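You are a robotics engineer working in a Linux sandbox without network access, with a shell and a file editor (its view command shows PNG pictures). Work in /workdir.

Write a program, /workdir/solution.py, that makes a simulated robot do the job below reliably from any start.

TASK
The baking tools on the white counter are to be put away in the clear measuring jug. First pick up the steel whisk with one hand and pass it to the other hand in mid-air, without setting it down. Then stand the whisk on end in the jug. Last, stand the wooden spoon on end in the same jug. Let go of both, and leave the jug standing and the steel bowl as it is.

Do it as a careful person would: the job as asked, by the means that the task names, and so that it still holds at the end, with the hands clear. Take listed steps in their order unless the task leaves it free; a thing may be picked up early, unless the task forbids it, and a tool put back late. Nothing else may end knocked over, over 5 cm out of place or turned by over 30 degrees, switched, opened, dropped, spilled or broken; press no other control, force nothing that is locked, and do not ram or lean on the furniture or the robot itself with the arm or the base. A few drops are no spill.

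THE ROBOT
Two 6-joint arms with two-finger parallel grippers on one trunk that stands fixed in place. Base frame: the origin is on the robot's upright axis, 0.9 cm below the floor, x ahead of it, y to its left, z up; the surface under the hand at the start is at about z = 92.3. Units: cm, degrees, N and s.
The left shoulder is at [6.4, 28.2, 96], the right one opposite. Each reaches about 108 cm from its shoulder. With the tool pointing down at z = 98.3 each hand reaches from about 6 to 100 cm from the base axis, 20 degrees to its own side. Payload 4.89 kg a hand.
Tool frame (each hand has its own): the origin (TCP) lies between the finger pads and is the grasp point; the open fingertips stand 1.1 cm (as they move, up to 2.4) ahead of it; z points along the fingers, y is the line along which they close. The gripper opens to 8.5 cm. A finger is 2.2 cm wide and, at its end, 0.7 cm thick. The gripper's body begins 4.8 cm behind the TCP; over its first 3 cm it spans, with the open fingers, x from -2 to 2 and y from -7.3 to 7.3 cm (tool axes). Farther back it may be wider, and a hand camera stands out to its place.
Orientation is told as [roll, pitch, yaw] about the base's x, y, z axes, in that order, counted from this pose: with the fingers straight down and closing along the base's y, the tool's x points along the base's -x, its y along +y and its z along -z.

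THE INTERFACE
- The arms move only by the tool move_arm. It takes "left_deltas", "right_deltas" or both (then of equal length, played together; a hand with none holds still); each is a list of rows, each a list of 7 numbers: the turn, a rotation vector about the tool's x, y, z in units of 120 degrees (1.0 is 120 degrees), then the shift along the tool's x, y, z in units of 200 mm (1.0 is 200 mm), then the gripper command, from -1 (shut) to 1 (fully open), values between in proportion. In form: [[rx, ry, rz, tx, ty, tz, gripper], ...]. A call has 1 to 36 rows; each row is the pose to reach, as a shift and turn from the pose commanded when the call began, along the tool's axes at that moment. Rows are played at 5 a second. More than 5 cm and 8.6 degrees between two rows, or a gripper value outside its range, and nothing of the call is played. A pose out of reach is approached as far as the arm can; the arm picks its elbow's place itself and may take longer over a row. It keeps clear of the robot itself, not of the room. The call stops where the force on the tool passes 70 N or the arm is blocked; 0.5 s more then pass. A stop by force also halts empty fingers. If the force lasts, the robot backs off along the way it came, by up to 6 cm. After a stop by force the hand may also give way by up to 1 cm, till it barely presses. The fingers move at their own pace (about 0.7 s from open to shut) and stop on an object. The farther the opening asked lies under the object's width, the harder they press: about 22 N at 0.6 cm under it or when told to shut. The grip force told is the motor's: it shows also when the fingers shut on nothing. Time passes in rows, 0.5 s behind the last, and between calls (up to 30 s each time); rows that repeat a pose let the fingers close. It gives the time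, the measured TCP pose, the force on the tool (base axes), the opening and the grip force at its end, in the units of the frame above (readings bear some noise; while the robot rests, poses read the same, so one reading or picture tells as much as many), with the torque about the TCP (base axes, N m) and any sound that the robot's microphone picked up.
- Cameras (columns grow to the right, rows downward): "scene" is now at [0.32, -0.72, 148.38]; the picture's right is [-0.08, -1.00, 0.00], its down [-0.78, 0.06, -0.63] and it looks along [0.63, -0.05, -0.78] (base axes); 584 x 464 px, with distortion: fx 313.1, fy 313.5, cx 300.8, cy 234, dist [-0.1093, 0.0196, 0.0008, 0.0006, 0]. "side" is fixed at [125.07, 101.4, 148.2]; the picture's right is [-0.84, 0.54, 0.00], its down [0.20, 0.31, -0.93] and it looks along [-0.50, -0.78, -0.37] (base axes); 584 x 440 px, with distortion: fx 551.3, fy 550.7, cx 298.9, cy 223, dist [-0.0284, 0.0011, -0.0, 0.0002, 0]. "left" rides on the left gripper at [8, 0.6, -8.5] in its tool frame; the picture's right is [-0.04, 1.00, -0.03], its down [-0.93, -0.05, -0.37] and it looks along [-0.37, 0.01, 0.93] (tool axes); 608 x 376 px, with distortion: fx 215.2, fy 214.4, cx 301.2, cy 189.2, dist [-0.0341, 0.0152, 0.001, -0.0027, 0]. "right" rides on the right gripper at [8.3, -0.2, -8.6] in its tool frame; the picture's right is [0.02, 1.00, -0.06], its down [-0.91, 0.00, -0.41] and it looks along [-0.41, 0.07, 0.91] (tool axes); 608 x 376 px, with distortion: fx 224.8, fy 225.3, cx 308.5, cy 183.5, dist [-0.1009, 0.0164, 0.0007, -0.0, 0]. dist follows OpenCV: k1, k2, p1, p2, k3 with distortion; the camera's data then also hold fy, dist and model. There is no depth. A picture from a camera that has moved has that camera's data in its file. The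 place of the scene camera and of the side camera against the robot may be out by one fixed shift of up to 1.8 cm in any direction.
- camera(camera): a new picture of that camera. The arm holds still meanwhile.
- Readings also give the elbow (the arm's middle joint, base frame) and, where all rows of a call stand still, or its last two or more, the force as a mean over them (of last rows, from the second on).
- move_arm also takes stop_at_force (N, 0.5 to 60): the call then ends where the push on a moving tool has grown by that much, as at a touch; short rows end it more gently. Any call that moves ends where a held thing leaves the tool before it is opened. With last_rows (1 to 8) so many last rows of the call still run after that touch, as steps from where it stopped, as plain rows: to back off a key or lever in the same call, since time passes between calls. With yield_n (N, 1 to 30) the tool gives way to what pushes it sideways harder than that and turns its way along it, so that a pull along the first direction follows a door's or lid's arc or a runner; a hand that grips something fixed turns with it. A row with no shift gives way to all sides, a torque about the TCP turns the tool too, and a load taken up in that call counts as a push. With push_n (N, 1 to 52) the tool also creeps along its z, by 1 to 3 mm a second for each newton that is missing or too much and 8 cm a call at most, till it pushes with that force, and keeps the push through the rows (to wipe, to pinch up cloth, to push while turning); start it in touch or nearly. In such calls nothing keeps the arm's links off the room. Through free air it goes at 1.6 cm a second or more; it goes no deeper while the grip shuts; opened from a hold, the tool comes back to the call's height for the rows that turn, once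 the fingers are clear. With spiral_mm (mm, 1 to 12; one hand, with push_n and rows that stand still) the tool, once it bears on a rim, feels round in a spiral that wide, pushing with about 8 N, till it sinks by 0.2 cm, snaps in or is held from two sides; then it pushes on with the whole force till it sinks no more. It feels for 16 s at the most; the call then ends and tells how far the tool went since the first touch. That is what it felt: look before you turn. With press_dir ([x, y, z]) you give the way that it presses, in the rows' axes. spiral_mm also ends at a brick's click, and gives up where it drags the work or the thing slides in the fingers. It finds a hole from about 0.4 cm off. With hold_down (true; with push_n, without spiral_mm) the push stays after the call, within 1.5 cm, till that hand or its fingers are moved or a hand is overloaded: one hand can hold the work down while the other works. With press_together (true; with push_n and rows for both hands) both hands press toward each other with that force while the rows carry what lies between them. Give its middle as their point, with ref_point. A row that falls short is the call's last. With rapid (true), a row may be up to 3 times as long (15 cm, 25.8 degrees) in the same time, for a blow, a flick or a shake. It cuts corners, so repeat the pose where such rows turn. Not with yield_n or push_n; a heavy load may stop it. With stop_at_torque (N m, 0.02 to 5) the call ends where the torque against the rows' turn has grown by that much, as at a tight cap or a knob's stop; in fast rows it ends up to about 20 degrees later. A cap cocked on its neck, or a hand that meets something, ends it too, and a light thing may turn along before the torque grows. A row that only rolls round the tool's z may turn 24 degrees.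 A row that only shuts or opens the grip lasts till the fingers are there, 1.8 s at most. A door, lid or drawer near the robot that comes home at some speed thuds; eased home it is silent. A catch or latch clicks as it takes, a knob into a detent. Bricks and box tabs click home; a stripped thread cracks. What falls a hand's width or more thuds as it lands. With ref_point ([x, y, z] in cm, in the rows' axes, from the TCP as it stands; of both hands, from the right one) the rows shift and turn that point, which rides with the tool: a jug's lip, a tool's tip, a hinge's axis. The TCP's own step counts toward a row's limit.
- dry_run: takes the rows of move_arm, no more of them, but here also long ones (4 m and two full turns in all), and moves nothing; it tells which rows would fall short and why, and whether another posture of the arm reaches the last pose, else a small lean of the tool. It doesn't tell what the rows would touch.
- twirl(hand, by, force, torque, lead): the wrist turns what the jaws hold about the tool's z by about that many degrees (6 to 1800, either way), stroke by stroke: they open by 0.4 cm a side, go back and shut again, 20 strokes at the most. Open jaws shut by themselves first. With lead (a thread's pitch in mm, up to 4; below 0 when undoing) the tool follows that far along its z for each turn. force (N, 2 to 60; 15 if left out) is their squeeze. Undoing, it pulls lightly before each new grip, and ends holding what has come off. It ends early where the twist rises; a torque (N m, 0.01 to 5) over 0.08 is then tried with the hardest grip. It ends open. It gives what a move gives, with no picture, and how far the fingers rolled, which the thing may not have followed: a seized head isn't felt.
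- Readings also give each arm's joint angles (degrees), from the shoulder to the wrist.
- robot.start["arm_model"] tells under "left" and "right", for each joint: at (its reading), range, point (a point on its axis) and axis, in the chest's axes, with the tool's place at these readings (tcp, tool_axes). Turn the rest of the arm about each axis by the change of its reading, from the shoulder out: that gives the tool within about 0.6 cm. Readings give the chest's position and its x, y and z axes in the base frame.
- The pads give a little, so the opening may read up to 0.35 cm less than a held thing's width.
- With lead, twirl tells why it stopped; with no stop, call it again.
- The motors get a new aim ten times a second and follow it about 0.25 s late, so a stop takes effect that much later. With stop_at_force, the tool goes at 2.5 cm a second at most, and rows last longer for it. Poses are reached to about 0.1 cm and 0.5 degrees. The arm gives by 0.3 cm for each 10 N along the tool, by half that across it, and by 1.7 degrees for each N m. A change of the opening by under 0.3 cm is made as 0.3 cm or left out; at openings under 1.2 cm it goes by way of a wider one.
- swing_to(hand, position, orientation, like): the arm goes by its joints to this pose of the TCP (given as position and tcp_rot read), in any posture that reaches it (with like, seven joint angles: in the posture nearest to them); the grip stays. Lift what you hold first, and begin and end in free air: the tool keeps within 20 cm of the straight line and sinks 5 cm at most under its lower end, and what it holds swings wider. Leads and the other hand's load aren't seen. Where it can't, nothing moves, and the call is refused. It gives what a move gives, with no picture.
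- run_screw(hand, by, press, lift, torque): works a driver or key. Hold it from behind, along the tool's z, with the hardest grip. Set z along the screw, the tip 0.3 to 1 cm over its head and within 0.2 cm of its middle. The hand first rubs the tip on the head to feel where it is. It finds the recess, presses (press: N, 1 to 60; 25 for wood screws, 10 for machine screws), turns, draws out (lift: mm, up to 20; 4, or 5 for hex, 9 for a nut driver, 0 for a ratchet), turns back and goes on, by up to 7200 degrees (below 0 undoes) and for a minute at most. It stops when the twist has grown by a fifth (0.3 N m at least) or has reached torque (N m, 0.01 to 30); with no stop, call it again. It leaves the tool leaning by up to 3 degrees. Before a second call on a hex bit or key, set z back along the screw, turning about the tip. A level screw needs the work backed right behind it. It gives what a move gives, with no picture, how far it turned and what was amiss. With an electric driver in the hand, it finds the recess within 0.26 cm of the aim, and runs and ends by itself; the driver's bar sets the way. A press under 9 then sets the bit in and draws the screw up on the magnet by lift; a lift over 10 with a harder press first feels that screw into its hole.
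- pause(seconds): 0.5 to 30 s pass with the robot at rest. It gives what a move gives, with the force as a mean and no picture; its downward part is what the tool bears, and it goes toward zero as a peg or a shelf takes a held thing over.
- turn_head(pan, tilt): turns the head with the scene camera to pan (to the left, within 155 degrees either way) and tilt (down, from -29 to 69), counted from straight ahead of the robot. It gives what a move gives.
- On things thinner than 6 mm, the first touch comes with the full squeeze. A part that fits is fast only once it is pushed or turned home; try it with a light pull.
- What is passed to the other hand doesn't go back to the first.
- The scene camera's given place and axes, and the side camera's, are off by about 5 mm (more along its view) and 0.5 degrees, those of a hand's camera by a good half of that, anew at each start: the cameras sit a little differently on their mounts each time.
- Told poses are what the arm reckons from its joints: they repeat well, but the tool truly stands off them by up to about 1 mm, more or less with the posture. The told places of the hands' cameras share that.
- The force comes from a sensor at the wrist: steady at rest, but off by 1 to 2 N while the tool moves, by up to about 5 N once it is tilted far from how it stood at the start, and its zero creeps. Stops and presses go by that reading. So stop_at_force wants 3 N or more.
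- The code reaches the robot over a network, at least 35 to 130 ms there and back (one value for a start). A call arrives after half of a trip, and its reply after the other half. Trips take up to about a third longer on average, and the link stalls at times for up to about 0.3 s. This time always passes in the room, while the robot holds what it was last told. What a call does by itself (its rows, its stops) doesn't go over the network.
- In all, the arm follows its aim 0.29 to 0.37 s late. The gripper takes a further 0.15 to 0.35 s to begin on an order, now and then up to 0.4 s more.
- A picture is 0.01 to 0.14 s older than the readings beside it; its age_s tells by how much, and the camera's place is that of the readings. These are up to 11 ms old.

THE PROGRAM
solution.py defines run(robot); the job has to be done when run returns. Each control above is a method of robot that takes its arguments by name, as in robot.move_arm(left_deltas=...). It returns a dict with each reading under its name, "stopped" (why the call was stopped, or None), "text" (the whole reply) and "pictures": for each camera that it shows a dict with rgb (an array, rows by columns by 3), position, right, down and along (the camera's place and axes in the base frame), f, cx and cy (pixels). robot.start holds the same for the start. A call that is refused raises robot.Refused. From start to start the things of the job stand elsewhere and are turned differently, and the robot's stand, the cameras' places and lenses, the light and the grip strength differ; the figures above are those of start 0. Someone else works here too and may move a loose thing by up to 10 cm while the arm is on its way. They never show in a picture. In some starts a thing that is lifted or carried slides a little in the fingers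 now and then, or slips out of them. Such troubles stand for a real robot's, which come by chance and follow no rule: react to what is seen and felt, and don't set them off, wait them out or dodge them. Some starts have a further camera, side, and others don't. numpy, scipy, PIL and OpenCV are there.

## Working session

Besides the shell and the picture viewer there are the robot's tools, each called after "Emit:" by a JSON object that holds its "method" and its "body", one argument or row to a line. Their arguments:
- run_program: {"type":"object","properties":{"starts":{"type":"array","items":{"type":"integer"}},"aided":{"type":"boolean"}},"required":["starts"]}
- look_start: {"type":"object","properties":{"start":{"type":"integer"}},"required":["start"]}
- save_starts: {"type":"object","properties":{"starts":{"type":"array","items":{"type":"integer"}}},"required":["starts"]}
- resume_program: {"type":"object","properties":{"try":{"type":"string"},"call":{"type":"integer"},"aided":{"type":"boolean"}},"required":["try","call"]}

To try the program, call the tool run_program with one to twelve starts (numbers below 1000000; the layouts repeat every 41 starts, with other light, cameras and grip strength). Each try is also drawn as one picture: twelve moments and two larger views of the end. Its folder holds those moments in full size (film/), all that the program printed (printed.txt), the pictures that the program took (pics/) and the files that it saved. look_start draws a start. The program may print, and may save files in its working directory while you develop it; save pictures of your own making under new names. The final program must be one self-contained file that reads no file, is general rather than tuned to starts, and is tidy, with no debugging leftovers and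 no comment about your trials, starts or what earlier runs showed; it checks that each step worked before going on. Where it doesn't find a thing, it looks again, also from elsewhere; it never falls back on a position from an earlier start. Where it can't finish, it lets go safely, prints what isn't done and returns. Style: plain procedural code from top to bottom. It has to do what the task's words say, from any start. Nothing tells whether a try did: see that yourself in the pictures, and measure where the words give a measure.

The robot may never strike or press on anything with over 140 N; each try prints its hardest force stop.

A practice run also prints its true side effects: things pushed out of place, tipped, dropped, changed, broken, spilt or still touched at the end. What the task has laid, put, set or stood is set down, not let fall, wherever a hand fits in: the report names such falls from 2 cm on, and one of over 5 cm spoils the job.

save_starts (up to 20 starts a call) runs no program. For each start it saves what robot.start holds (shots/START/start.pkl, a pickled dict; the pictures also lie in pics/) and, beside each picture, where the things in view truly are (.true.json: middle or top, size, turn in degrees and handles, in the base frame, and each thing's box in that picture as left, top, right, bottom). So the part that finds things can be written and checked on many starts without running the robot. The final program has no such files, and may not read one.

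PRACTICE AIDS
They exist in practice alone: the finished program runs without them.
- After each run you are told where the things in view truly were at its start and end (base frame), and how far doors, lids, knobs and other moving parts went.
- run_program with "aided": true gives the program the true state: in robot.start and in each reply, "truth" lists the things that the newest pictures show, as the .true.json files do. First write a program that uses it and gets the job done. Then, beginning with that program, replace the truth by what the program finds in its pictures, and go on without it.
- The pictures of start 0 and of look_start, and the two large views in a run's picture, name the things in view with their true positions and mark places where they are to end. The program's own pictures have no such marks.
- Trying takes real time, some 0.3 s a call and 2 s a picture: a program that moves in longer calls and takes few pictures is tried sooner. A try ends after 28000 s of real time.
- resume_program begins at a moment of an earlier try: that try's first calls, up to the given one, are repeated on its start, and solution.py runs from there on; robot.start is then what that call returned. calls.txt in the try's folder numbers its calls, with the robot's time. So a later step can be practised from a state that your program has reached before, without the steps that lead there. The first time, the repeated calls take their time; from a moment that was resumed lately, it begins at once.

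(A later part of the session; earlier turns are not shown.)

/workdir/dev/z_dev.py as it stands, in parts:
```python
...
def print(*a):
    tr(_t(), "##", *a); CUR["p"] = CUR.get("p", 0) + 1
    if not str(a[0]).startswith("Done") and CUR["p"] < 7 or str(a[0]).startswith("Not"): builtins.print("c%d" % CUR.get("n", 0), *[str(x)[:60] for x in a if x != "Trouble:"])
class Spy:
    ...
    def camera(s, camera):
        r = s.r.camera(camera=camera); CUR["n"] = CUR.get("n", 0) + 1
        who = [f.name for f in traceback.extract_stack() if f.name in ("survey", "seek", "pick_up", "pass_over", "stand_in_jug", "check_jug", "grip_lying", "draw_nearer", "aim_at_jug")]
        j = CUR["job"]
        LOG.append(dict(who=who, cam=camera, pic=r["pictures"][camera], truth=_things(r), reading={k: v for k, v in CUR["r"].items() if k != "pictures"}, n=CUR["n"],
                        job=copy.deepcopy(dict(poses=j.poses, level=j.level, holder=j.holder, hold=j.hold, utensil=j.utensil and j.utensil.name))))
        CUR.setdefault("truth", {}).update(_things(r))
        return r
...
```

```bash
cd /workdir && cat src/h_plan.py; ls runs/013_start142; head -c 9000 runs/013_start142/trace.txt
```

```text
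# ---------------------------------------------------------------- choosing grips and poses

def raised(hand, T, height):
    """A pose higher up; far out it also comes nearer, to stay in reach."""
    back = (foot(hand) - place(T)) * [1, 1, 0]
    return shift(height * (UP + 0.5 * col(ramp(np.linalg.norm(back, axis=-1), 78, 90)) * unit(back))) @ T


def fingertip_height(T, opening):
    """The height of the lowest corner of the fingertips."""
    return place(T)[..., 2] - np.abs(T[..., 2, :3]) @ [1.1, opening / 2 + 0.7, fingertips_ahead(opening)]


def with_fingertips_at(T, opening, height):
    return T @ shift(col((height - fingertip_height(T, opening)) / T[..., 2, 2]) * UP)


def picking_pose(job, thing, values, moved=np.eye(4)):
    """Tool poses that grip a lying utensil, from: where along it, the tilt along it, the tilt across it,
    and whether the camera is toward its head (over 0) or not."""
    T = moved @ job.poses[thing.name]
    along = unit(axis(T, 0) * [1, 1, 0])
    tilts = np.tan(np.radians(values[..., 1:3]))
    z = tilts[..., :1] * along + tilts[..., 1:] * np.cross(UP, along) - UP
    tool = pose_from(place(T) + values[..., :1] * axis(T, 0), z, np.where(values[..., 3:] > 0, along, -along))
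    return with_fingertips_at(tool, thing.thick, job.level + 0.1)


def picking_bounds(thing):
    return [thing.shaft, (-45, 45), (-20, 20), (-1, 1)]


def picking_cost(job, hand, thing, values, moved=np.eye(4)):
    T, opening = picking_pose(job, thing, values, moved), thing.thick + 3
    others = surroundings(job, hand, but=(OTHER[hand], thing.name))
    awkward = (values[:, 1] / 45) ** 2 + (values[:, 2] / (8 * thing.thick)) ** 2 + 0.8 * (values[:, 3] <= 0)
    return awkward + strain(job, hand, T, opening, others, low=4) + strain(job, hand, raised(hand, T, 12), opening, others)


def taking_pose(thing, end, slant, side):
    """The pose, in a utensil's frame, of a tool that holds it by one end. With end 1 the head points away
    from the hand, with -1 the handle."""
    z = end * heading(np.where(side > 0, slant, -slant))
    return pose_from(thing.end_grips[end] * X, z, end * X)


def lowest_ball(thing, end):
    return thing.balls[np.argmax(end * thing.balls[:, 0])]


def pose_in_jug(job, thing, end, values):
    """Poses of a utensil that stands in the jug, from: the bearing it leans to, how far its foot stands back
    and aside, its spin, and how far from the middle it passes the rim."""
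    centre, lean, aside = place(job.poses["jug"]), heading(values[..., 0]), heading(values[..., 0] + 90)
    lowest = lowest_ball(thing, end)
    base = centre - values[..., 1:2] * lean + values[..., 2:3] * aside + (JUG.floor + lowest[3]) * UP
    down = base - (centre + values[..., 4:5] * lean + JUG.height * UP)
    return pose_from(base, np.cross(down, aside), end * down) @ turn(X, values[..., 3]) @ shift(-lowest[:3])


def way_out(job, T, end, slant):
    """The shift that takes a standing utensil clear of the rim: straight up, or with slant 1 along itself."""
    out = unit((1 - slant) * UP - slant * end * axis(T, 0))
    return out / out[..., 2:] * (JUG.height + 2.5)


def wall_gaps(job, balls):
    """The gaps between the jug's wall and balls in or over it."""
    offset = balls[..., :3] - place(job.poses["jug"])
    inside = np.interp(offset[..., 2], [0, JUG.height], [JUG.floor_radius, JUG.rim_radius])
    inside = inside - np.hypot(offset[..., 0], offset[..., 1])
    above = offset[..., 2] - JUG.height
    return np.where(above > 0, np.hypot(inside, above), inside) - balls[..., 3]


STANDING_BOUNDS = [(-200, 200), (-1, 4), (-3.5, 3.5), (-200, 200), (3.6, 4.0), (0, 1)]


def standing_cost(job, hand, thing, end, holds, values):
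    """The cost of ways to stand a utensil in the jug; values as for pose_in_jug, and the slant of the way in."""
    T = pose_in_jug(job, thing, end, values)
    out, tool = way_out(job, T, end, values[:, 5:]), T @ np.linalg.inv(holds)
    others = surroundings(job, hand, but=(OTHER[hand], thing.name, "jug"))
    load = moved_balls(shift(out) @ T, thing.balls)
    cost = strain(job, hand, shift(out) @ tool, thing.thick, TRUNK, load)
    good = cost < RULED_OUT
    T, out, tool = T[good], out[good], tool[good]
    passing = moved_balls(shift(col(np.linspace(0, 1, 11)) * out[:, None]) @ T[:, None], thing.balls)
    wall, beside = wall_gaps(job, passing), gaps_between(passing, others)
    leading = end * thing.balls[:, 0] > 9
    for weight, gaps in ((2, wall), (4, wall[:, 7:, leading]), (0.5, beside), (0.8, beside[..., leading])):
        cost[good] += weight * np.exp(-gaps.min((1, 2)) / 0.6)
    cost[good] += strain(job, hand, tool, thing.thick + 3, others) + 0.5 * np.abs(values[good, 1] - thing.foot_back)
    return cost


def plan_directly(job, hand, thing, end):
    """The best way for one hand to pick a utensil up and stand it in the jug."""
    def cost(values):
        costs = picking_cost(job, hand, thing, values[:, :4])
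        good = values[costs < RULED_OUT]
        holds = np.linalg.inv(picking_pose(job, thing, good[:, :4])) @ job.poses[thing.name]
        costs[costs < RULED_OUT] += standing_cost(job, hand, thing, end, holds, good[:, 4:])
        return costs

    last = thing.shaft[end < 0]
    bounds = [sorted([last, last + 3 * end]), sorted([0, 45 * end])] + picking_bounds(thing)[2:]
    values, least = search(job, cost, bounds + STANDING_BOUNDS, 6000)
    return SimpleNamespace(cost=least, hand=hand, picking=values[:4], end=end, slant=None)


def plan_passing(job, hand, thing, end):
    """The best way for one hand to pick a utensil up and for the other to take it and stand it in the jug."""
    def standing(values):
        holds = np.linalg.inv(taking_pose(thing, end, values[:, 0], 1))
        return standing_cost(job, OTHER[hand], thing, end, holds, values[:, 1:]) + ((values[:, 0] - 42) / 40) ** 2

    def picking(values):
        giver = np.linalg.inv(job.poses[thing.name]) @ picking_pose(job, thing, values)
        taker = moved_balls(taking_pose(thing, end, slant, 1), hand_balls(thing.thick + 4))
        apart = gaps_between(moved_balls(giver, hand_balls(thing.thick + 2)), taker)
        return (picking_cost(job, hand, thing, values) + crowding(apart - 1, 1.0)
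                + ((values[:, 0] - thing.balance) / 9) ** 2)

    (slant, *_), first = search(job, standing, [(30, 65)] + STANDING_BOUNDS, 5000)
    values, second = search(job, picking, picking_bounds(thing))
    return SimpleNamespace(cost=first + second, hand=hand, picking=values, end=end, slant=slant)


def plan_for(job, thing):
    """The whisk has to be passed; once that is done, it stays with the hand that took it, if that can reach it."""
    hands = SIDE if thing is SPOON else [job.taker] if job.taker else []
    plans = [plan_directly(job, hand, thing, end) for hand in hands for end in thing.end_grips]
    if thing is SPOON or all(plan.cost >= RULED_OUT for plan in plans):
        plans += [plan_passing(job, hand, thing, end) for hand in SIDE for end in thing.end_grips]
    return min(plans, key=lambda plan: plan.cost)


def plan_slide(job, thing):
    """A hand, its grip and its path to slide a lying utensil over the counter into the other hand's reach."""
    hand = min(SIDE, key=lambda hand: np.linalg.norm(foot(hand) - place(job.poses[thing.name])))
    picking, first = search(job, lambda values: picking_cost(job, hand, thing, values), picking_bounds(thing))
    grip, others = picking_pose(job, thing, picking), surroundings(job, hand, but=(OTHER[hand], thing.name))

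    def moved(values, t):
        way = (col(t) * values[..., :3] + col(4 * t * (1 - t)) * values[..., 3:6]) * [1, 1, 0]
        return shift(place(grip) + way) @ turn(UP, t * values[..., 2] + 4 * t * (1 - t) * values[..., 5]) @ shift(-place(grip))

    def cost(values):
        costs = picking_cost(job, OTHER[hand], thing, values[:, 6:], moved(values, 1))
        for t in np.linspace(0.1, 1, 10):
            load = moved_balls(moved(values, t) @ job.poses[thing.name], thing.balls)
            costs += 0.3 * (strain(job, hand, moved(values, t) @ grip, thing.thick, others, load, len(thing.balls) + 4)
                            + exposure(job, load) + crowding(on_map(job, job.inland, load[..., :3]) + 1, 3.0))
        return costs + np.linalg.norm(values[:, :6] / [20, 20, 90, 20, 20, 90], axis=-1)

    bounds = [(-40, 40), (-40, 40), (-120, 120), (-8, 8), (-8, 8), (-25, 25)]
    values, second = search(job, cost, bounds + picking_bounds(thing), 4000)
    require(first + second < RULED_OUT, "the %s is out of reach" % thing.name)
    return hand, picking, lambda t: moved(values, t)


def plan_meeting(job, plan):
    """Where the hands meet: the giver's pose, and the taker's in the utensil's frame. It is low over the counter,
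    where a utensil that slips out comes to no harm."""
    thing, giver, taker = job.utensil, job.holder, OTHER[job.holder]
    others = surroundings(job, giver, but=(taker,))

    def poses(values):
        T = turn(UP, job.ahead) @ shift(values[:, :3] + job.level * UP) @ turn(UP, values[:, 3] + 90 - 90 * plan.end)
        T = T @ turn(Y, plan.end * values[:, 4]) @ turn(X, values[:, 5])
        return T, T @ np.linalg.inv(job.hold), taking_pose(thing, plan.end, plan.slant, values[:, 6])

    def cost(values):
        T, giving, taking = poses(values)
        ready = T @ taking @ shift(-9 * UP)
        q = [joints_for(hand, pose) for hand, pose in ((giver, giving), (taker, T @ taking), (taker, ready),
                                                       (giver, giving @ shift(-9 * UP)))]
        good = ~np.isnan(sum(q)[:, 0])
        T, load = T[good], moved_balls(T[good], thing.balls)
        costs = np.full(len(values), 1e6)
        costs[good] = (strain(job, giver, giving[good], thing.thick + 2, others, load)
                       + strain(job, taker, T @ taking[good], thing.thick + 4, others)
                       + strain(job, taker, ready[good], thing.thick + 4, others)
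                       + crowding(gaps_between(arm_balls(giver, q[0][good], thing.thick + 2),
                                               arm_balls(taker, q[1][good], thing.thick + 4)))
                       + exposure(job, load) + ramp(np.linalg.norm(place(T) - foot(taker), axis=-1), 78, 100))
        return costs

    bounds = [(40, 90), (-40, 40), (7, 50), (-150, 150), (-10, 70), (-80, 80), (-1, 1)]
    values, least = search(job, cost, bounds, 5000)
    require(least < RULED_OUT, "there is no room for the hands to meet")
    return [T[0] for T in poses(values[None])[1:]]
calls.txt
dev.pkl
film
film.png
job.pkl
pics
printed.txt
solution.py
trace.txt
[2 c1 cpu0] l rise/glide 6 [53.5 16.6 129.] F [0.2 0.1 -0.1] w 8.51 8.51 
[4 c2 cpu0] r rise/glide 4 [43.4 -19.2 129.] F [0.1 0.7 -0.4] w 8.51 8.51 
[4 c2 cpu0] SEEK jug
 find whisk 16 0.47 whisk at [48. -15.1 92.9] dir [-1. -0.2 0.1] errH [-1.1 -0.1 -0.1] errC [-1.1 -0.2 -0.8]
 find spoon 16 0.75 spoon at [87.7 -20.9 91.6] dir [-1. -0. 0.] errH [0.1 -0.2 -0.2] errC [0.2 -0.1 -0.3]
 find jug 5 0.77 jug at [92.6 12.3 90.9] err [-0. 0.1 -0.2]
[32 c34 cpu11] survey level 90.90
[32 c34 cpu11] seek jug at [92.6 12.3 90.9] err [-0. 0.1 -0.2]
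[32 c34 cpu12] plan whisk right end 1 slant 35 [-3.4 2. 0.7 0.4] cost 1.5
[46 c35 cpu12] l park/travel 13 [47.5 39.3 131.] F [0. 0.1 0.] w 8.51 8.51 
[50 c36 cpu12] r grip_lying/travel 13 [51.4 -14.5 105.4] F [0.1 0. 0.] w 8.51 8.51 
[50 c37 cpu12] confirm True 0.65 0.62 0.63 0.36 0.52 whisk at [46.9 -15. 92.9] dir [-1. -0.2 0.1] errH [-0. -0.6 -0.2] errC [-0.1 -0.5 -0.8]
[52 c38 cpu12] r grip_lying/glide 6 [50.4 -14.1 99.1] F [0.9 -0.1 -0.3] w 8.51 5.03 
[52 c39 cpu12] confirm True 0.69 0.65 0.65 0.42 0.29 whisk at [47. -14.9 92.9] dir [-1. -0.2 0.1] errH [-0.2 -0.5 -0.2] errC [-0.2 -0.5 -0.8]
[55 c40 cpu12] r grip_lying/glide 5 [50.5 -14.2 93.7] F [-0.3 0.3 0.1] w 8.51 5.0 
[57 c41 cpu12] r grip_lying/glide 21 [50.4 -14.2 93.2] F [0.3 0.7 0.9] w 8.51 5.03 row 8 : 
[59 c42 cpu12] r grip_lying/glide 3 [50.4 -14.2 93.6] F [0.1 0.4 -0.2] w 8.51 5.03 
[61 c43 cpu12] r grip_lying/set_grip 5 [50.4 -14.2 93.6] F [0. 0.2 0.] w 8.51 2.63 
[62 c44 cpu12] r grip_lying/glide 3 [50.3 -14.3 93.6] F [0.5 0.1 0.3] w 8.51 2.63 
[64 c45 cpu12] r grip_lying/set_grip 5 [50.3 -14.3 93.6] F [0.2 0.8 1.1] w 8.51 1.96 
[67 c47 cpu12] r put_away/glide 7 [50.3 -14.3 101.5] F [0.6 0.4 -2.5] w 8.51 1.96 
 search plan_meeting [63.7 -15. 11.2 -139.6 20.9 -37. 0.1] 2.09
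[70 c48 cpu13] r pass_over/travel 13 [66.2 -13.7 104.2] F [0.5 0.9 -0.3] w 8.51 0.0 row 13 : the held thing left the tool 
[70 c48 cpu13] ## Trouble: the whisk slipped out of the fingers
[72 c49 cpu13] r free_hands/set_grip 5 [66.2 -13.7 104.2] F [0.6 0.6 -0.4] w 8.51 3.0 
[75 c50 cpu13] r park/travel 13 [47.5 -39.3 131.1] F [0.4 0.1 -0.3] w 8.51 3.0 
[75 c50 cpu13] SEEK whisk
 search look_from [-187.6 59.1 43. 0.4] 0.15
[78 c51 cpu13] r look_from/travel 10 [52.2 -10.9 125.3] F [0.1 -0.4 -1.] w 8.51 8.51 
 search look_from [-125. 59.8 43. 6.8] 0.19
[81 c53 cpu13] r look_from/travel 8 [59.6 -26.6 125.3] F [0.6 0.5 -0.2] w 8.51 8.51 
 find whisk 2 0.48 whisk at [59.1 -9.8 93.] dir [-0.8 -0.6 0.1] errH [0.3 -0.6 -0.] errC [0.2 -0.2 -0.7]
[81 c54 cpu14] seek whisk at [59.1 -9.8 93.] dir [-0.8 -0.6 0.1] errH [0.3 -0.6 -0.] errC [0.2 -0.2 -0.7]
[81 c54 cpu15] plan whisk right end 1 slant 33 [-3.4 -3.1 -1. 0.4] cost 1.5
[86 c55 cpu15] r grip_lying/travel 10 [61.8 -7.8 105.7] F [0.4 -0.1 -0.2] w 8.51 8.51 
[86 c56 cpu15] confirm True 0.57 0.53 0.53 0.40 0.25 whisk at [59.6 -9.7 93.] dir [-0.8 -0.6 0.1] errH [-0.2 -0.3 -0.] errC [-0.3 -0. -0.7]
[88 c57 cpu15] r grip_lying/glide 6 [62.1 -8. 99.3] F [0.6 0.1 0.1] w 8.51 5.03 
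[88 c58 cpu15] confirm True 0.66 0.62 0.62 0.37 0.48 whisk at [59.4 -9.8 93.] dir [-0.8 -0.6 0.1] errH [-0. -0.4 -0.] errC [-0.1 -0. -0.7]
[91 c59 cpu15] r grip_lying/glide 5 [62.1 -7.8 94.] F [0.6 0.4 -0.3] w 8.51 5.03 
[93 c60 cpu15] r grip_lying/glide 21 [62.1 -7.8 93.3] F [1. 0.2 0.1] w 8.51 5.03 row 9 : 
[95 c61 cpu15] r grip_lying/glide 3 [62.1 -7.8 93.6] F [0.4 0.6 -0.2] w 8.51 5.03 
[97 c62 cpu15] r grip_lying/set_grip 5 [62.1 -7.8 93.6] F [0.9 0.4 -0.1] w 8.51 2.63 
[98 c63 cpu15] r grip_lying/glide 3 [62.1 -7.8 93.6] F [1. -0.4 -0.3] w 8.51 2.63 
[100 c64 cpu15] r grip_lying/set_grip 5 [62.1 -7.8 93.6] F [0.9 0.4 0.] w 8.51 1.96 
[103 c66 cpu15] r put_away/glide 7 [62.1 -7.8 101.6] F [0.7 0.1 -2.8] w 8.51 1.96 
 search plan_meeting [64.3 -14.2 12.7 -139.1 29.7 -29.4 0.8] 2.06
[106 c67 cpu15] r pass_over/travel 11 [66.5 -12.9 106.1] F [0.3 0.2 -2.1] w 8.51 1.96 
[110 c68 cpu16] l pass_over/travel 16 [72.9 -1.1 115.2] F [0.2 -0.4 -1.6] w 6.03 1.96 
[110 c70 cpu16] hold before whisk at [64.4 -14.3 103.7] dir [-0.7 -0.6 -0.5] errH [0.1 -0. 0.] errC [-0. 0.3 -0.7]
 fit whisk [0.7 -0.3 0.9 0.2] 0.67
 fit whisk [0.7 -0.4 0.9 -13.7] 0.68
[110 c70 cpu16] hold after None whisk at [63.9 -14.9 103.7] dir [-0.7 -0.6 -0.5] errH [0.8 -0. 0.3] errC [0.7 0.3 -0.3]
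[112 c71 cpu16] l pass_over/glide 5 [72. -3.9 113.] F [0.2 -0.4 -2.] w 6.03 1.96 
[115 c72 cpu16] l pass_over/glide 6 [71.3 -8.4 109.] F [-0.4 -0.3 -1.5] w 6.03 1.96 
[118 c73 cpu16] l pass_over/set_grip 5 [71.3 -8.4 109.] F [0.3 1.5 -1.7] w 2.0 1.96 
[120 c74 cpu16] r pass_over/set_grip 5 [66.5 -12.9 106.1] F [0.5 0.7 0.] w 2.0 4.55 
[122 c75 cpu16] r back_off/glide 7 [65.9 -19.4 112.2] F [0.4 0.7 -0.9] w 2.0 4.55 
[126 c76 cpu16] r park/travel 14 [47.4 -39.2 131.1] F [0.4 1. -0.4] w 2.0 4.55 
 search aim_at_jug [106.7 1.2 0.1 -144. 3.6 0.3] 0.67
[129 c77 cpu16] l aim_at_jug/travel 18 [79.8 2. 125.2] F [0.8 -1.1 -1.9] w 0.0 4.55 row 9 : the held thing left the tool ['heard: thud']
[129 c77 cpu16] ## Trouble: the whisk slipped out of the fingers
[131 c78 cpu16] l free_hands/set_grip 5 [79.8 2. 125.2] F [0.4 -0.6 -1.9] w 3.0 4.51 
[135 c79 cpu16] l park/travel 16 [47.5 39.2 131.1] F [0.3 -0.1 -0.2] w 3.0 4.55 
[135 c79 cpu16] SEEK whisk
 search look_from [-181.1 56.9 42.6 2.3] 0.18
[138 c80 cpu16] r look_from/travel 14 [64.6 -1. 124.6] F [0.4 -0.2 -0.9] w 3.0 8.51 
 search look_from [-124.4 57.4 42.2 3.2] 0.16
[141 c82 cpu16] r look_from/travel 7 [72.7 -15.5 124.3] F [0.3 0.7 -0.6] w 3.0 8.51 
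 find whisk 2 0.49 whisk at [75.7 -7.7 93.] dir [-0.2 -1. 0.1] errH [-0.4 -0.8 0.] errC [-0.5 -0.8 -0.6]
[141 c83 cpu18] seek whisk at [75.7 -7.7 93.] dir [-0.2 -1. 0.1] errH [-0.4 -0.8 0.] errC [-0.5 -0.8 -0.6]
[141 c83 cpu19] plan whisk left end 1 slant None [-8.8 0. 4. 0.6] cost 2.2
[146 c84 cpu19] r park/travel 12 [47.5 -39.2 131.1] F [1.4 0.5 -0.2] w 3.0 8.51 
[150 c85 cpu19] l grip_lying/travel 17 [75.8 2.2 105.5] F [-0.3 0.8 0.2] w 8.51 8.51 
[150 c86 cpu19] confirm True 0.55 0.52 0.44 0.31 0.00 whisk at [76.8 -7.6 93.] dir [-0.2 -1. 0.1] errH [-0.8 0.3 0.] errC [-0.8 0.2 -0.6]
[153 c87 cpu19] l grip_lying/glide 6 [78.5 1.1 99.4] F [-0.3 0.1 0.1] w 5.03 8.51 
[153 c88 cpu19] confirm True 0.52 0.39 0.50 0.36 0.00 whisk at [76.7 -8.2 93.] dir [-0.2 -1. 0.1] errH [-0.1 0.4 -0.] errC [-0.2 0.3 -0.7]
[156 c89 cpu19] l grip_lying/glide 5 [78.8 0.3 94.1] F [-0.3 0.1 0.1] w 5.03 8.51 
[158 c90 cpu19] l grip_lying/glide 21 [78.8 0.4 93.4] F [0.3 0.2 1.] w 5.03 8.51 row 9 : 
[160 c91 cpu19] l grip_lying/glide 3 [78.8 0.3 93.7] F [0.3 -0.1 -0.3] w 5.03 8.51 
[162 c92 cpu19] l grip_lying/set_grip 5 [78.8 0.3 93.7] F [-0.1 -0.3 -0.2] w 2.63 8.51 
[163 c93 cpu19] l grip_lying/glide 3 [78.7 0.3 93.6] F [0.2 0.5 -0.1] w 2.63 8.51 
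[166 c94 cpu19] l grip_lying/set_grip 5 [78.7 0.3 93.6] F [-0.2 0.1 -0.1] w 2.04 8.51 
[167 c96 cpu19] l put_away/glide 7 [77.1 1.3 101.3] F [-0.4 -0.1 0.] w 0.0 8.51 row 6 : the held thing left the tool 
[167 c96 cpu19] ## Trouble: the whisk slipped out of the fingers
[170 c97 cpu19] l free_hands/set_grip 5 [77.1 1.3 101.3] F [-0.3 0.3 -0.1] w 3.0 8.51 
[174 c98 cpu19] l park/travel 18 [47.4 39.2 131.1] F [-0.2 0. -0.2] w 3.0 8.51 
[174 c98 cpu19] SEEK whisk
 search look_from [175.6 57.3 43.2 3.2] 0.17
[177 c99 cpu19] r look_from/travel 13 [62.4 -4. 125.2] F [0.6 -0.3 -1.7] w 3.0 8.51 
 search look_from [-124.9 58.9 42.5 7.5] 0.17
[180 c101 cpu19] r look_from/travel 7 [70.9 -19. 124.7] F [0.6 0.8 -0.5] w 3.0 8.51 
 find whisk 2 0.48 whisk at [75.6 -6.7 93.] dir [-0.3 -1. 0.1] errH [-0.7 -0.7 0.] errC [-0.8 -0.8 -0.6]
[180 c102 cpu21] seek whisk at [75.6 -6.7 93.] dir [-0.3 -1. 0.1] errH [-0.7 -0.7 0.] errC [-0.8 -0.8 -0.6]
[180 c102 cpu22] plan whisk left end 1 slant None [-8.5 0. 3.1 0.3] cost 2.3
[185 c103 cpu22] r park/travel 11 [47.4 -39.2 131.] F [1.4 0.3 -0.1] w 3.0 8.51 
[189 c104 cpu22] l grip_lying/travel 17 [75.8 2.8 105.5] F [-0.3 0.2 0.1] w 8.51 8.51 
[189 c105 cpu22] confirm True 0.57 0.55 0.53 0.33 0.00 whisk at [76.5 -6.9 93.] dir [-0.3 -1. 0.1] errH [-0.7 0.3 0.] errC [-0.8 0.2 -0.6]
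[191 c106 cpu22] l grip_lying/glide 6 [78.4 1.4 99.3] F [-0.3 0.1 -0.1] w 5.0 8.51 
[191 c107 cpu22] confirm True 0.52 0.44 0.49 0.34 0.00 whisk at [76.5 -7.5 93.] dir [-0.3 -1. 0.1] errH [-0.2 0.5 0.] errC [-0.3 0.4 -0.6]
[195 c108 cpu22] l grip_lying/glide 5 [78.6 0.8 94.] F [-0.2 0.1 0.2] w 5.0 8.51 
[197 c109 cpu22] l grip_lying/glide 21 [78.7 0.8 93.3] F [-0.3 0.3 1.] w 5.0 8.51 row 8 : 
[198 c110 cpu22] l grip_lying/glide 3 [78.7 0.7 93.7] F [0.1 -0.2 0.] w 5.0 8.51 
[200 c111 cpu22] l grip_lying/set_grip 5 [78.7 0.7 93.7] F [0. 0. 0.] w 2.59 8.51 
[202 c112 cpu22] l grip_lying/glide 3 [78.6 0.7 93.6] F [0.1 0. 0.1] w 2.59 8.51 
[204 c113 cpu22] l grip_lying/set_grip 5 [78.6 0.7 93.6] F [0. 0.3 0.1] w 2.04 8.51 
[206 c115 cpu22] l put_away/glide 7 [77. 1.7 101.6] F [0.4 0.2 -0.2] w 0.0 8.51 row 7 : the held thing left the tool 
[206 c115 cpu22] ## Trouble: the whisk slipped out of the fing
```

```bash
cd /workdir && awk '/c115 /{f=1} f' runs/013_start142/trace.txt | head -70 | cut -c1-200; cat runs/013_start142/printed.txt | tail -30
```

```text
[206 c115 cpu22] l put_away/glide 7 [77. 1.7 101.6] F [0.4 0.2 -0.2] w 0.0 8.51 row 7 : the held thing left the tool 
[206 c115 cpu22] ## Trouble: the whisk slipped out of the fingers
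[208 c116 cpu22] l free_hands/set_grip 5 [77. 1.7 101.6] F [0.3 0.3 -0.2] w 3.0 8.51 
[212 c117 cpu22] l park/travel 18 [47.4 39.1 131.1] F [0. 0.4 0.3] w 3.0 8.51 
[212 c117 cpu22] SEEK whisk
 search look_from [176. 57.5 42.9 -0.1] 0.17
[216 c118 cpu22] r look_from/travel 13 [62.3 -3. 124.9] F [0.6 -0.3 -0.5] w 3.0 8.51 
 search look_from [-124.1 58.2 43. 5.6] 0.16
[218 c120 cpu22] r look_from/travel 7 [70.4 -18.7 125.] F [1.5 0.4 -0.2] w 3.0 8.51 
 find whisk 2 0.54 whisk at [74.4 -4.9 93.] dir [-0.3 -1. 0.1] errH [-0.4 -0.8 0.] errC [-0.4 -0.8 -0.6]
[218 c121 cpu24] seek whisk at [74.4 -4.9 93.] dir [-0.3 -1. 0.1] errH [-0.4 -0.8 0.] errC [-0.4 -0.8 -0.6]
[218 c121 cpu24] plan whisk left end 1 slant None [-8.2 0.3 2.1 1.] cost 2.2
[223 c122 cpu24] r park/travel 11 [47.5 -39.3 131.] F [0.7 0.2 0.] w 3.0 8.51 
[227 c123 cpu24] l grip_lying/travel 17 [75.4 3.6 105.5] F [-0.3 0.5 0.5] w 8.51 8.51 
[227 c124 cpu25] confirm True 0.63 0.61 0.59 0.34 0.00 whisk at [75.3 -5.5 93.] dir [-0.3 -0.9 0.1] errH [-0.1 0.4 0.] errC [-0.1 0.3 -0.6]
[229 c125 cpu25] l grip_lying/glide 6 [77.6 2.4 99.3] F [0.1 0.4 0.1] w 5.03 8.51 
[229 c126 cpu25] confirm True 0.60 0.52 0.56 0.35 0.00 whisk at [75.3 -5.6 93.] dir [-0.3 -0.9 0.1] errH [-0.1 0.4 0.] errC [-0.1 0.3 -0.7]
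[233 c127 cpu25] l grip_lying/glide 5 [77.9 2.3 94.] F [0. 0.1 0.7] w 5.03 8.51 
[235 c128 cpu25] l grip_lying/glide 21 [78. 2.2 93.3] F [0.1 0. 0.6] w 5.03 8.51 row 9 : 
[236 c129 cpu25] l grip_lying/glide 3 [77.7 2.2 93.6] F [0.3 -0.4 0.] w 5.03 8.51 
[239 c130 cpu25] l grip_lying/set_grip 5 [77.7 2.2 93.7] F [0.1 0. 0.1] w 2.63 8.51 
[240 c131 cpu25] l grip_lying/glide 3 [77.9 2.3 93.6] F [0.2 -0.4 -0.1] w 2.63 8.51 
[242 c132 cpu25] l grip_lying/set_grip 5 [77.9 2.3 93.6] F [0.1 -0.4 -0.2] w 2.04 8.51 
[245 c134 cpu25] l put_away/glide 7 [76.7 2.9 101.6] F [0.1 0.5 -1.7] w 2.04 8.51 
 search aim_at_jug [21.5 1.1 -0.1 200. 3.6 0.2] 1.00
[248 c135 cpu25] l aim_at_jug/travel 13 [81.7 -8.4 112.6] F [1.4 0. -2.5] w 2.04 8.51 
[252 c136 cpu25] l aim_at_jug/travel 13 [98.7 15.3 129.8] F [3.1 0.6 -1.5] w 2.04 8.51 
 search look_from [-112.6 32.5 39. -44.] 0.69
[256 c137 cpu26] r look_from/travel 18 [85.2 -5.6 128.2] F [0.2 0.1 -1.6] w 2.04 8.51 
[256 c139 cpu26] hold before whisk at [96.8 14. 121.9] dir [-0.4 -0.2 -0.9] errH [-0.1 0. 0.1] errC [-0.2 -0.1 -0.6]
 fit whisk [-0.9 0.2 2. -2.7] 0.45
 fit whisk [-1.1 0.1 1.9 11.3] 0.48
[256 c139 cpu26] hold after None whisk at [97.1 14.2 122.7] dir [-0.4 -0.2 -0.9] errH [-0.9 0. -0.1] errC [-1. -0.1 -0.5]
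[256 c139 cpu26] confirm True 0.76 jug at [92.1 11.8 91.1] err [-0.5 -0.4 -0.]
[258 c140 cpu26] l aim_at_jug/glide 3 [97.7 14.6 129.2] F [3.2 0.7 -1.5] w 2.04 8.51 
[265 c141 cpu26] l stand_in_jug/glide 10 [96.8 14.2 113.9] F [3.4 0.7 -0.9] w 2.04 8.51 
[267 c142 cpu26] l stand_in_jug/glide 24 [96.8 14.2 112.9] F [3.4 0.6 0.8] w 0.0 8.51 row 6 : the held thing left the tool 
[267 c142 cpu26] ## Trouble: the whisk slipped out of the fingers
[269 c143 cpu26] l free_hands/set_grip 5 [96.8 14.3 112.9] F [3.1 1. 0.8] w 3.0 8.51 
[271 c144 cpu26] l back_off/glide 7 [88.1 14.5 115.3] F [3.3 0.3 0.4] w 3.0 8.51 
 search look_from [130.9 46.8 35.5 13.9] 0.49
[275 c145 cpu26] l look_from/travel 13 [84.5 22.6 125.4] F [0.9 -0.5 -1.4] w 8.51 8.51 
 search look_from [-107.4 41.7 36.6 -64.] 0.81
[277 c147 cpu26] r look_from/travel 6 [84.2 -2.6 124.9] F [1. 0.3 -0.8] w 8.51 8.51 
[277 c148 cpu26] confirm False 0.02 jug at [92.1 11.8 91.1] err [-4.3 -2.4 -4.6]
[277 c148 cpu26] SEEK jug
 search look_from [131.7 51.6 42.9 10.2] 0.06
[278 c149 cpu26] l look_from/travel 4 [83. 24.9 123.] F [0.9 -0.3 -0.7] w 8.51 8.51 
 search look_from [-182.2 55. 43.8 -2.6] 0.22
[281 c151 cpu27] l look_from/travel 7 [77.6 11.5 124.9] F [1. 0.6 0.] w 8.51 8.51 
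 find jug 2 0.23 jug at [100.9 14.7 91.1] err [4.5 0.5 -4.6]
 search look_from [-192.9 55.6 42.9 -3.] 0.05
[283 c153 cpu27] l look_from/travel 4 [79. 15.1 124.4] F [0.9 0. -0.1] w 8.51 8.51 
 find jug 3 0.29 jug at [101. 14.7 91.1] err [4.6 0.5 -4.6]
 find whisk 16 0.19 whisk at [103.3 34.5 92.9] dir [-0.7 -0.7 0.1] errH [-11.8 -24.4 0.1] errC [-9.4 -18.6 -0.8]
 find spoon 16 0.71 spoon at [88.1 -20.8 91.6] dir [-1. -0.2 0.] errH [0.1 -0.1 -0.1] errC [0.1 -0.1 -0.3]
 find jug 5 0.26 jug at [101.4 15.2 90.9] err [5. 1. -4.8]
[316 c186 cpu41] survey level 90.95
[316 c186 cpu41] ## Trouble: the jug is not to be seen
[316 c186 cpu41] SEEK jug
 search look_from [135.7 54.1 42.7 -14.8] 0.15
[332 c187 cpu41] l look_from/travel 8 [83.7 25.3 122.8] F [0.6 -0.2 -1.1] w 8.51 8.51 
 search look_from [-174.9 53.9 42.8 -2.8] 0.17
[334 c189 cpu41] l look_from/travel 7 [77.8 9.1 123.6] F [1. 0.6 0.6] w 8.51 8.51 
 find jug 2 0.28 jug at [101.3 15.4 90.9] err [4.9 1.2 -4.8]
 search look_from [-193.9 56.7 42.7 -4.5] 0.07
[336 c191 cpu42] l look_from/travel 4 [79.7 15.3 124.2] F [0.1 0.2 -0.3] w 8.51 8.51 
 find jug 3 0.29 jug at [101.2 15.2 90.9] err [4.8 1. -4.8]
 find whisk 16 0.29 whisk at [89. -19.5 92.9] dir [-1. -0.1 0.1] errH [25.8 30.5 -2.5] errC [25.8 31.4 -3.2]
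 find spoon 16 0.70 spoon at [88. -20.7 91.6] dir [-1. -0.2 0.] errH [0.2 -0.2 -0.1] errC [0.2 -0.2 -0.3]
c48 the whisk slipped out of the fingers
c77 the whisk slipped out of the fingers
c96 the whisk slipped out of the fingers
c115 the whisk slipped out of the fingers
c142 the whisk slipped out of the fingers
c186 the jug is not to be seen
c740 Not done: the whisk does not stand in the jug.
c740 Not done: the spoon does not stand in the jug.
```

View /workdir/runs/013_start142/film.png

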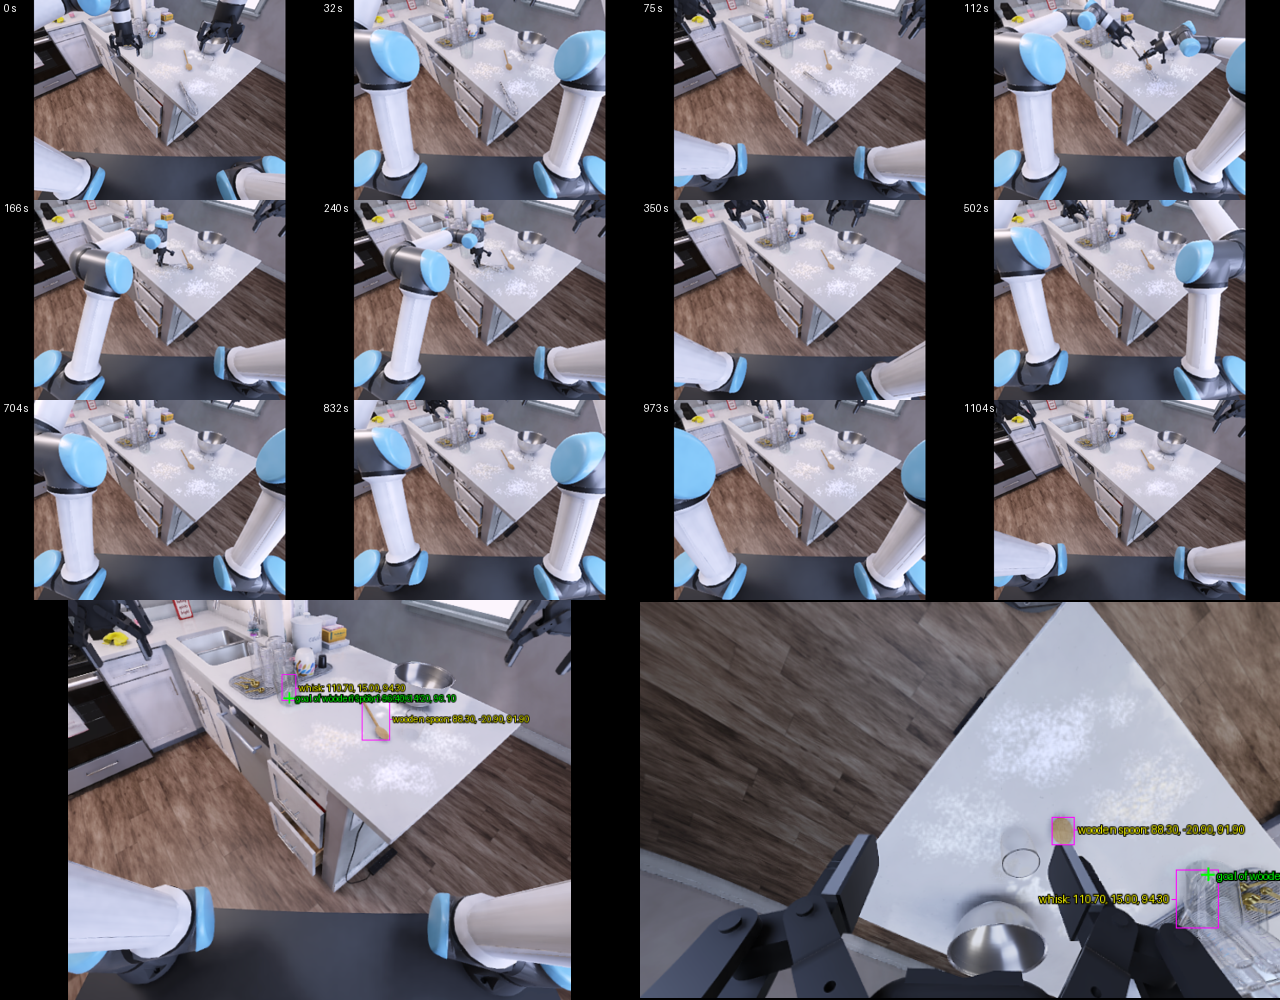

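```bash
cd /workdir && cat dev/z_dev.py && sed -n 136,150p runs/013_start142/calls.txt && cat src/e_find.py | head -120
```

```text
# ================================================================ DEV ONLY
import pickle, signal, time, traceback, copy, sys
np.set_printoptions(precision=1, suppress=True, linewidth=200)
LOG, CUR = [], {}
import builtins, re
_TR = open("trace.txt", "w")
def tr(*a):
    _TR.write(re.sub(" +", " ", " ".join(str(x) for x in a)).replace("np.float64", "").replace("[ ", "[").replace(" ]", "]") + "\n"); _TR.flush()
def _t(): return "[%.0f c%d cpu%.0f]" % (CUR.get("t", 0), CUR.get("n", 0), time.process_time())
def _things(r):
    t = r.get("truth") or []
    return {x["name"]: x for x in (t if isinstance(t, list) else t["things"])}
def print(*a):
    tr(_t(), "##", *a); CUR["p"] = CUR.get("p", 0) + 1
    if not str(a[0]).startswith("Done") and CUR["p"] < 7 or str(a[0]).startswith("Not"): builtins.print("c%d" % CUR.get("n", 0), *[str(x)[:60] for x in a if x != "Trouble:"])
class Spy:
    def __init__(s, robot): s.r = robot; s.start = robot.start; s.Refused = robot.Refused; CUR["r"] = robot.start
    def move_arm(s, **k):
        r = s.r.move_arm(**k); CUR.update(r=r, t=r["time_s"], n=CUR.get("n", 0) + 1)
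        h = "left" if "left_deltas" in k else "right"
        who = [f.name for f in traceback.extract_stack() if f.name not in ("w", "play", "move_arm")][-2:]
        if "survey" not in who:
            tr(_t(), h[0], "/".join(who), len(k[h + "_deltas"]), np.array(r[h + "_position"]), "F", np.array(r[h + "_ft_force"]), "w", r["left_grip_width"], r["right_grip_width"], re.sub(r"stopped in |\(\w+ hand\)|the force on the tool changed by as much as was asked|; the commanded.*", "", r["stopped"] or ""), [l for l in r["text"].split("\n") if l.split(":")[0] not in s.start and l.strip() and not re.search("joints allow|mean force|stopped in", l)] or "")
        return r
    def camera(s, camera):
        r = s.r.camera(camera=camera); CUR["n"] = CUR.get("n", 0) + 1
        who = [f.name for f in traceback.extract_stack() if f.name in ("survey", "seek", "pick_up", "pass_over", "stand_in_jug", "check_jug", "grip_lying", "draw_nearer", "aim_at_jug")]
        j = CUR["job"]
        LOG.append(dict(who=who, cam=camera, pic=r["pictures"][camera], truth=_things(r), reading={k: v for k, v in CUR["r"].items() if k != "pictures"}, n=CUR["n"],
                        job=copy.deepcopy(dict(poses=j.poses, level=j.level, holder=j.holder, hold=j.hold, utensil=j.utensil and j.utensil.name))))
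        CUR.setdefault("truth", {}).update(_things(r))
        return r
    def __getattr__(s, k): return getattr(s.r, k)
def _true(name):
    t = CUR.get("truth", {}).get({"spoon": "wooden spoon"}.get(name, name))
    if not t: return None
    if name == "jug": return np.array(t["top"]) - 0.4 * UP, UP
    c, h = np.array(t["centre"]), np.array(t["handles"][0])
    return c, unit(c - h), h, t["tilt"]
def _cmp(name, T):
    t = _true(name)
    if t is None: return "%s at %s" % (name, place(T))
    if name == "jug": return "jug at %s err %s" % (place(T), place(T) - t[0])
    s = -8.0 if name == "whisk" else -6.0
    return "%s at %s dir %s errH %s errC %s" % (name, place(T), axis(T, 0), T[:3, :3].T @ (place(T) + s * axis(T, 0) - t[2]), T[:3, :3].T @ (place(T) - t[0]))
def _wrap(name, before=None, after=None):
    f = globals().get(name)
    if f is None: return
    def w(*a, **k):
        if a and hasattr(a[0], "robot"): CUR["job"] = a[0]
        if before: before(*a, **k)
        r = f(*a, **k)
        if after: after(r, *a, **k)
        return r
    globals()[name] = w
def _save_job(j):
    d = {k: v for k, v in vars(j).items() if k not in ("robot", "room", "utensil", "views")}; d["heights_"] = (j.room == 0).sum(-1).astype(np.uint8)
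    pickle.dump(d, open("job.pkl", "wb"))
_wrap("park"); _wrap("glide"); _wrap("look")
_wrap("travel", after=lambda r, j, h, g: np.abs(joints_for(h, g) - joint_angles(j.reading, h)).max() > 1.5 and tr("  TRAVEL OFF", joints_for(h, g), joint_angles(j.reading, h)))
_wrap("survey", after=lambda r, j: (tr(_t(), "survey level %.2f" % j.level), _save_job(j)))
_wrap("fit", after=lambda r, v, th, *a, **k: not {"find", "confirm"} & {f.name for f in traceback.extract_stack()} and tr("   fit", th.name, r[0], "%.2f" % r[1]))
_wrap("fits_along", after=lambda r, *a: CUR.update(sc=" ".join("%.2f" % s for _, s in r)))
_wrap("confirm", after=lambda r, j, th, v: tr(_t(), "confirm", r, CUR["sc"], _cmp(th.name, j.poses[th.name])))
_wrap("seek", before=lambda j, th: tr(_t(), "SEEK", th.name), after=lambda r, j, th: tr(_t(), "seek", _cmp(th.name, j.poses[th.name])))
_wrap("check_hold", before=lambda j, v: tr(_t(), "hold before", _cmp(j.utensil.name, held_pose(j))), after=lambda r, j, v: tr(_t(), "hold after ", r, _cmp(j.utensil.name, held_pose(j))))
_wrap("plan_for", after=lambda r, j, th: tr(_t(), "plan", th.name, r.hand, "end", r.end, "slant", r.slant and round(r.slant), r.picking, "cost %.1f" % r.cost))
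_wrap("seen_in_jug", after=lambda r, j, th, v: tr(_t(), "in_jug", r, _cmp(th.name, j.poses[th.name])))
_wrap("find", after=lambda r, v, th, *a: tr("   find", th.name, len(v), "%.2f" % r[1], r[0] is not None and _cmp(th.name, r[0])))
_wrap("search", after=lambda r, j, c, b, *a: (lambda who: who in ("plan_meeting", "plan_slide", "lay_down", "stand_in_jug", "look_from", "aim_at_jug") and tr("   search", who, r[0], "%.2f" % r[1]))(traceback.extract_stack()[-3].name))
_run = run
def _alarm(*a): raise SystemExit("WATCHDOG")
def run(robot):
    try: signal.signal(signal.SIGALRM, _alarm); signal.alarm(2400)
    except Exception as e: tr("no watchdog", e)
    try: _run(Spy(robot))
    except BaseException: tr("## CRASH", traceback.format_exc()[-900:]); builtins.print("CRASH")
    pickle.dump(LOG[:110], open("dev.pkl", "wb"))
136 251.8 s move_arm
137 256.2 s move_arm
138 256.3 s camera
139 256.4 s camera
140 258.1 s move_arm
141 265.2 s move_arm
142 266.8 s move_arm
143 269.1 s move_arm
144 271.2 s move_arm
145 274.7 s move_arm
146 274.7 s camera
147 276.8 s move_arm
148 276.8 s camera
149 278.5 s move_arm
150 278.6 s camera


# ---------------------------------------------------------------- finding the whisk, the spoon and the jug

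def flanks(stations, radii, count):
    """Outline rows along both sides of a round body. A row holds an ellipsoid on the thing's axis (its station
    and three half-axes), the angle round it (0 toward the head, 90 to the side) and the body's taper."""
    s = np.linspace(stations[0], stations[-1], count)
    r = np.interp(s, stations, radii)
    return [(a, 0.01, b, b, side, taper) for a, b, taper in zip(s, r, np.gradient(r, s)) for side in (-90, 90)]


def rounding(station, half_axes, angles):
    return [(station, *half_axes, angle, 0) for angle in angles]


def beads(stations, radii, count):
    """Balls (x, y, z, radius) along a round body."""
    return [(s, 0, 0, np.interp(s, stations, radii)) for s in np.linspace(stations[0], stations[-1], count)]


WHISK = SimpleNamespace(
    name="whisk", thick=2.0, lying_height=1.96, lying_slope=3.9, least_score=0.3, least_in_jug=0.2,
    shaft=(-11.2, -3.4), balance=-3.4, end_grips={1: -11.2}, foot_back=1.2,
    balls=np.array(beads([-13.3, 2, 5, 7.5, 9.4, 11.8], [1.0, 1.0, 1.75, 2.4, 2.7, 2.65], 14)),
    outline=np.array(flanks([-12.6, -2.2], [1.0, 0.92], 9) + rounding(-13.1, (0.3, 1, 1), range(135, 226, 15))
                     + flanks([-0.8, 2, 5, 7.5, 9.4], [0.6, 1.0, 1.75, 2.4, 2.7], 9)
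                     + rounding(10.3, (4.1, 2.7, 2.7), range(-90, 91, 18))))
SPOON = SimpleNamespace(
    name="spoon", thick=1.25, lying_height=0.7, lying_slope=0.8, least_score=0.35, least_in_jug=0.3,
    shaft=(-13.0, 4.0), balance=1.0, end_grips={1: -12.6, -1: 11.0}, foot_back=0.0,
    balls=np.array(beads([-14.3, 14.25], [0.68, 0.7], 17)
                   + [(s, side * y, 0, 0.75) for s, y in ((8.6, 1.3), (10.7, 1.65), (12.8, 1.3)) for side in (-1, 1)]),
    outline=np.array(flanks([-14.2, 5.5], [0.68, 0.55], 14) + rounding(-14.5, (0.45, 0.68, 0.68), range(150, 211, 12))
                     + rounding(10.7, (4.25, 2.4, 0.7), range(-133, 134, 19))))
JUG = SimpleNamespace(
    name="jug", height=14.5, floor=0.4, floor_radius=4.6, rim_radius=5.8, least_score=0.4,
    balls=np.array([(4.5, 0, 0, 8.0)] + [(10.3, *6 * heading(a)[:2], 4.5) for a in range(0, 360, 45)]),
    outline=np.array(flanks([0.7, 13.5], [5.1, 6.0], 10) + rounding(0.1, (0.01, 4.9, 4.9), range(114, 247, 12))))
UTENSILS = (WHISK, SPOON)
THINGS = (WHISK, SPOON, JUG)


def outline(thing, T, eye):
    """A thing's outline seen from eye: points on its axis, the outline's points, and its outward directions."""
    R = T[..., :3, :3]
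    centres, half_axes, angle = thing.outline[:, :1] * X, thing.outline[:, 1:4], np.radians(thing.outline[:, 4:5])
    toward = unit((eye - place(T))[..., None, :] @ R - centres)
    side = unit(np.cross(toward, X))
    ahead = np.cross(side, toward)
    outward = unit(np.cos(angle) * ahead * col(np.linalg.norm(half_axes * side, axis=-1))
                   + np.sin(angle) * side * col(np.linalg.norm(half_axes * ahead, axis=-1)))
    back = np.clip(thing.outline[:, 5:] / np.maximum(ahead[..., :1], 0.01), -1, 1)
    outward = np.sqrt(1 - back ** 2) * outward - back * ahead
    edge = centres + half_axes * unit(half_axes * outward)
    return carry(T, centres), carry(T, edge), outward @ np.swapaxes(R, -1, -2)


def ramp(value, low, high):
    return np.clip((value - low) / (high - low), 0, 1)


def woodness(colour):
    warm = colour[..., 0] - colour[..., 2]
    green = colour[..., 1] - (colour[..., 0] + colour[..., 2]) / 2 - 0.07 * warm
    return ramp(warm, 0.08, 0.45) * ramp(np.abs(green), 0.2, 0.1) * ramp(colour[..., 0], -1.1, -0.5)


def whiteness(colour):
    return ramp(colour.mean(-1), -0.75, -0.45) * ramp(np.ptp(colour, axis=-1), 0.3, 0.18)


def streaks(grey, sigma):
    """Strength (0 to 1) and doubled direction of the lines and edges at each pixel."""
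    grey = blur(grey, 0.7)
    gx, gy = cv2.Scharr(grey, -1, 1, 0) / 32, cv2.Scharr(grey, -1, 0, 1) / 32
    tensor = blur(np.stack([gx * gx + gy * gy, gx * gx - gy * gy, 2 * gx * gy], -1), 1.0)
    return blur(tensor / (tensor[..., :1] + 0.022 ** 2), sigma)


def steeliness(view):
    """How much each pixel looks like a part of something thin and grey on white ground."""
    ground = cv2.morphologyEx(blur(view.grey, 0.7), cv2.MORPH_CLOSE, cv2.getStructuringElement(cv2.MORPH_ELLIPSE, (17, 17)))
    lines = streaks(view.grey - ground, 0.5)[..., 0]
    return lines * ramp(ground, -0.7, -0.4) * ramp(np.ptp(blur(view.colour, 1.5), axis=-1), 0.25, 0.12)


def marks(view, thing, near):
    """The image in which a thing's outline is looked for, smoothed to suit its distance."""
    sigma = round(max(0.6, 0.14 * view.focus / np.linalg.norm(near - view.eye)) * 2) / 2
    if (thing.name, sigma) not in view.marks:
        if thing is WHISK:
            image = np.dstack([streaks(view.grey, sigma), cv2.dilate(woodness(blur(view.colour, 1.5)), None)])
        elif thing is SPOON:
            image = blur(woodness(blur(view.colour, 0.6)), sigma)
        else:
            image = blur(np.stack([view.grey, whiteness(view.colour)], -1), sigma + 0.3)
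        view.marks[thing.name, sigma] = image.astype(np.float32)
    return view.marks[thing.name, sigma]


def evidence(view, thing, T):
    """For each outline point of each pose: how well the view bears it out, and whether the view shows it."""
    image = marks(view, thing, place(T).reshape(-1, 3).mean(0))
    centre, edge, outward = outline(thing, T, view.eye)
    at = project(view, edge)
    seen = sample(view.valid, at)
    step = (project(view, edge + 0.1 * outward) - at) * 10
    size = np.linalg.norm(step, axis=-1, keepdims=True)
    step = step * np.maximum(1, 3.2 / np.maximum(size, 0.1))
    if thing is WHISK:
        along = unit(project(view, edge + 0.1 * np.cross(outward, unit(edge - view.eye))) - at)
        facing = np.stack([np.full(along.shape[:-1], 0.15), along[..., 1] ** 2 - along[..., 0] ** 2,
                           -2 * along[..., 0] * along[..., 1], 0 * seen], -1)
        inner = sample(image, 0.35 * at + 0.65 * project(view, centre))
        lines = 0.75 * sample(image, at - 0.08 * step) + 0.25 * inner
        beyond = sample(image, at + np.where(thing.outline[:, 4:5] > 90, 1.8, 1.0) * step)
        at_end = np.cos(np.radians(thing.outline[:, 4])) ** 2
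        value = dot(lines, facing) - 0.7 * np.maximum(dot(beyond, facing), 0) - 0.9 * at_end * beyond[..., 0]
        seen = seen * (1 - 0.9 * lines[..., 3])
```

```bash
cd /workdir && cat > solution.py <<'E'
def run(robot):
    for i in range(3):
        r = robot.camera(camera="right")
        t = r.get("truth")
        for x in (t if isinstance(t, list) else t["things"]):
            if x["name"] in ("whisk", "jug"): print(i, {k: v for k, v in x.items() if k != "box"})
        robot.pause(seconds=1)
E
```

```text
(no output)
```

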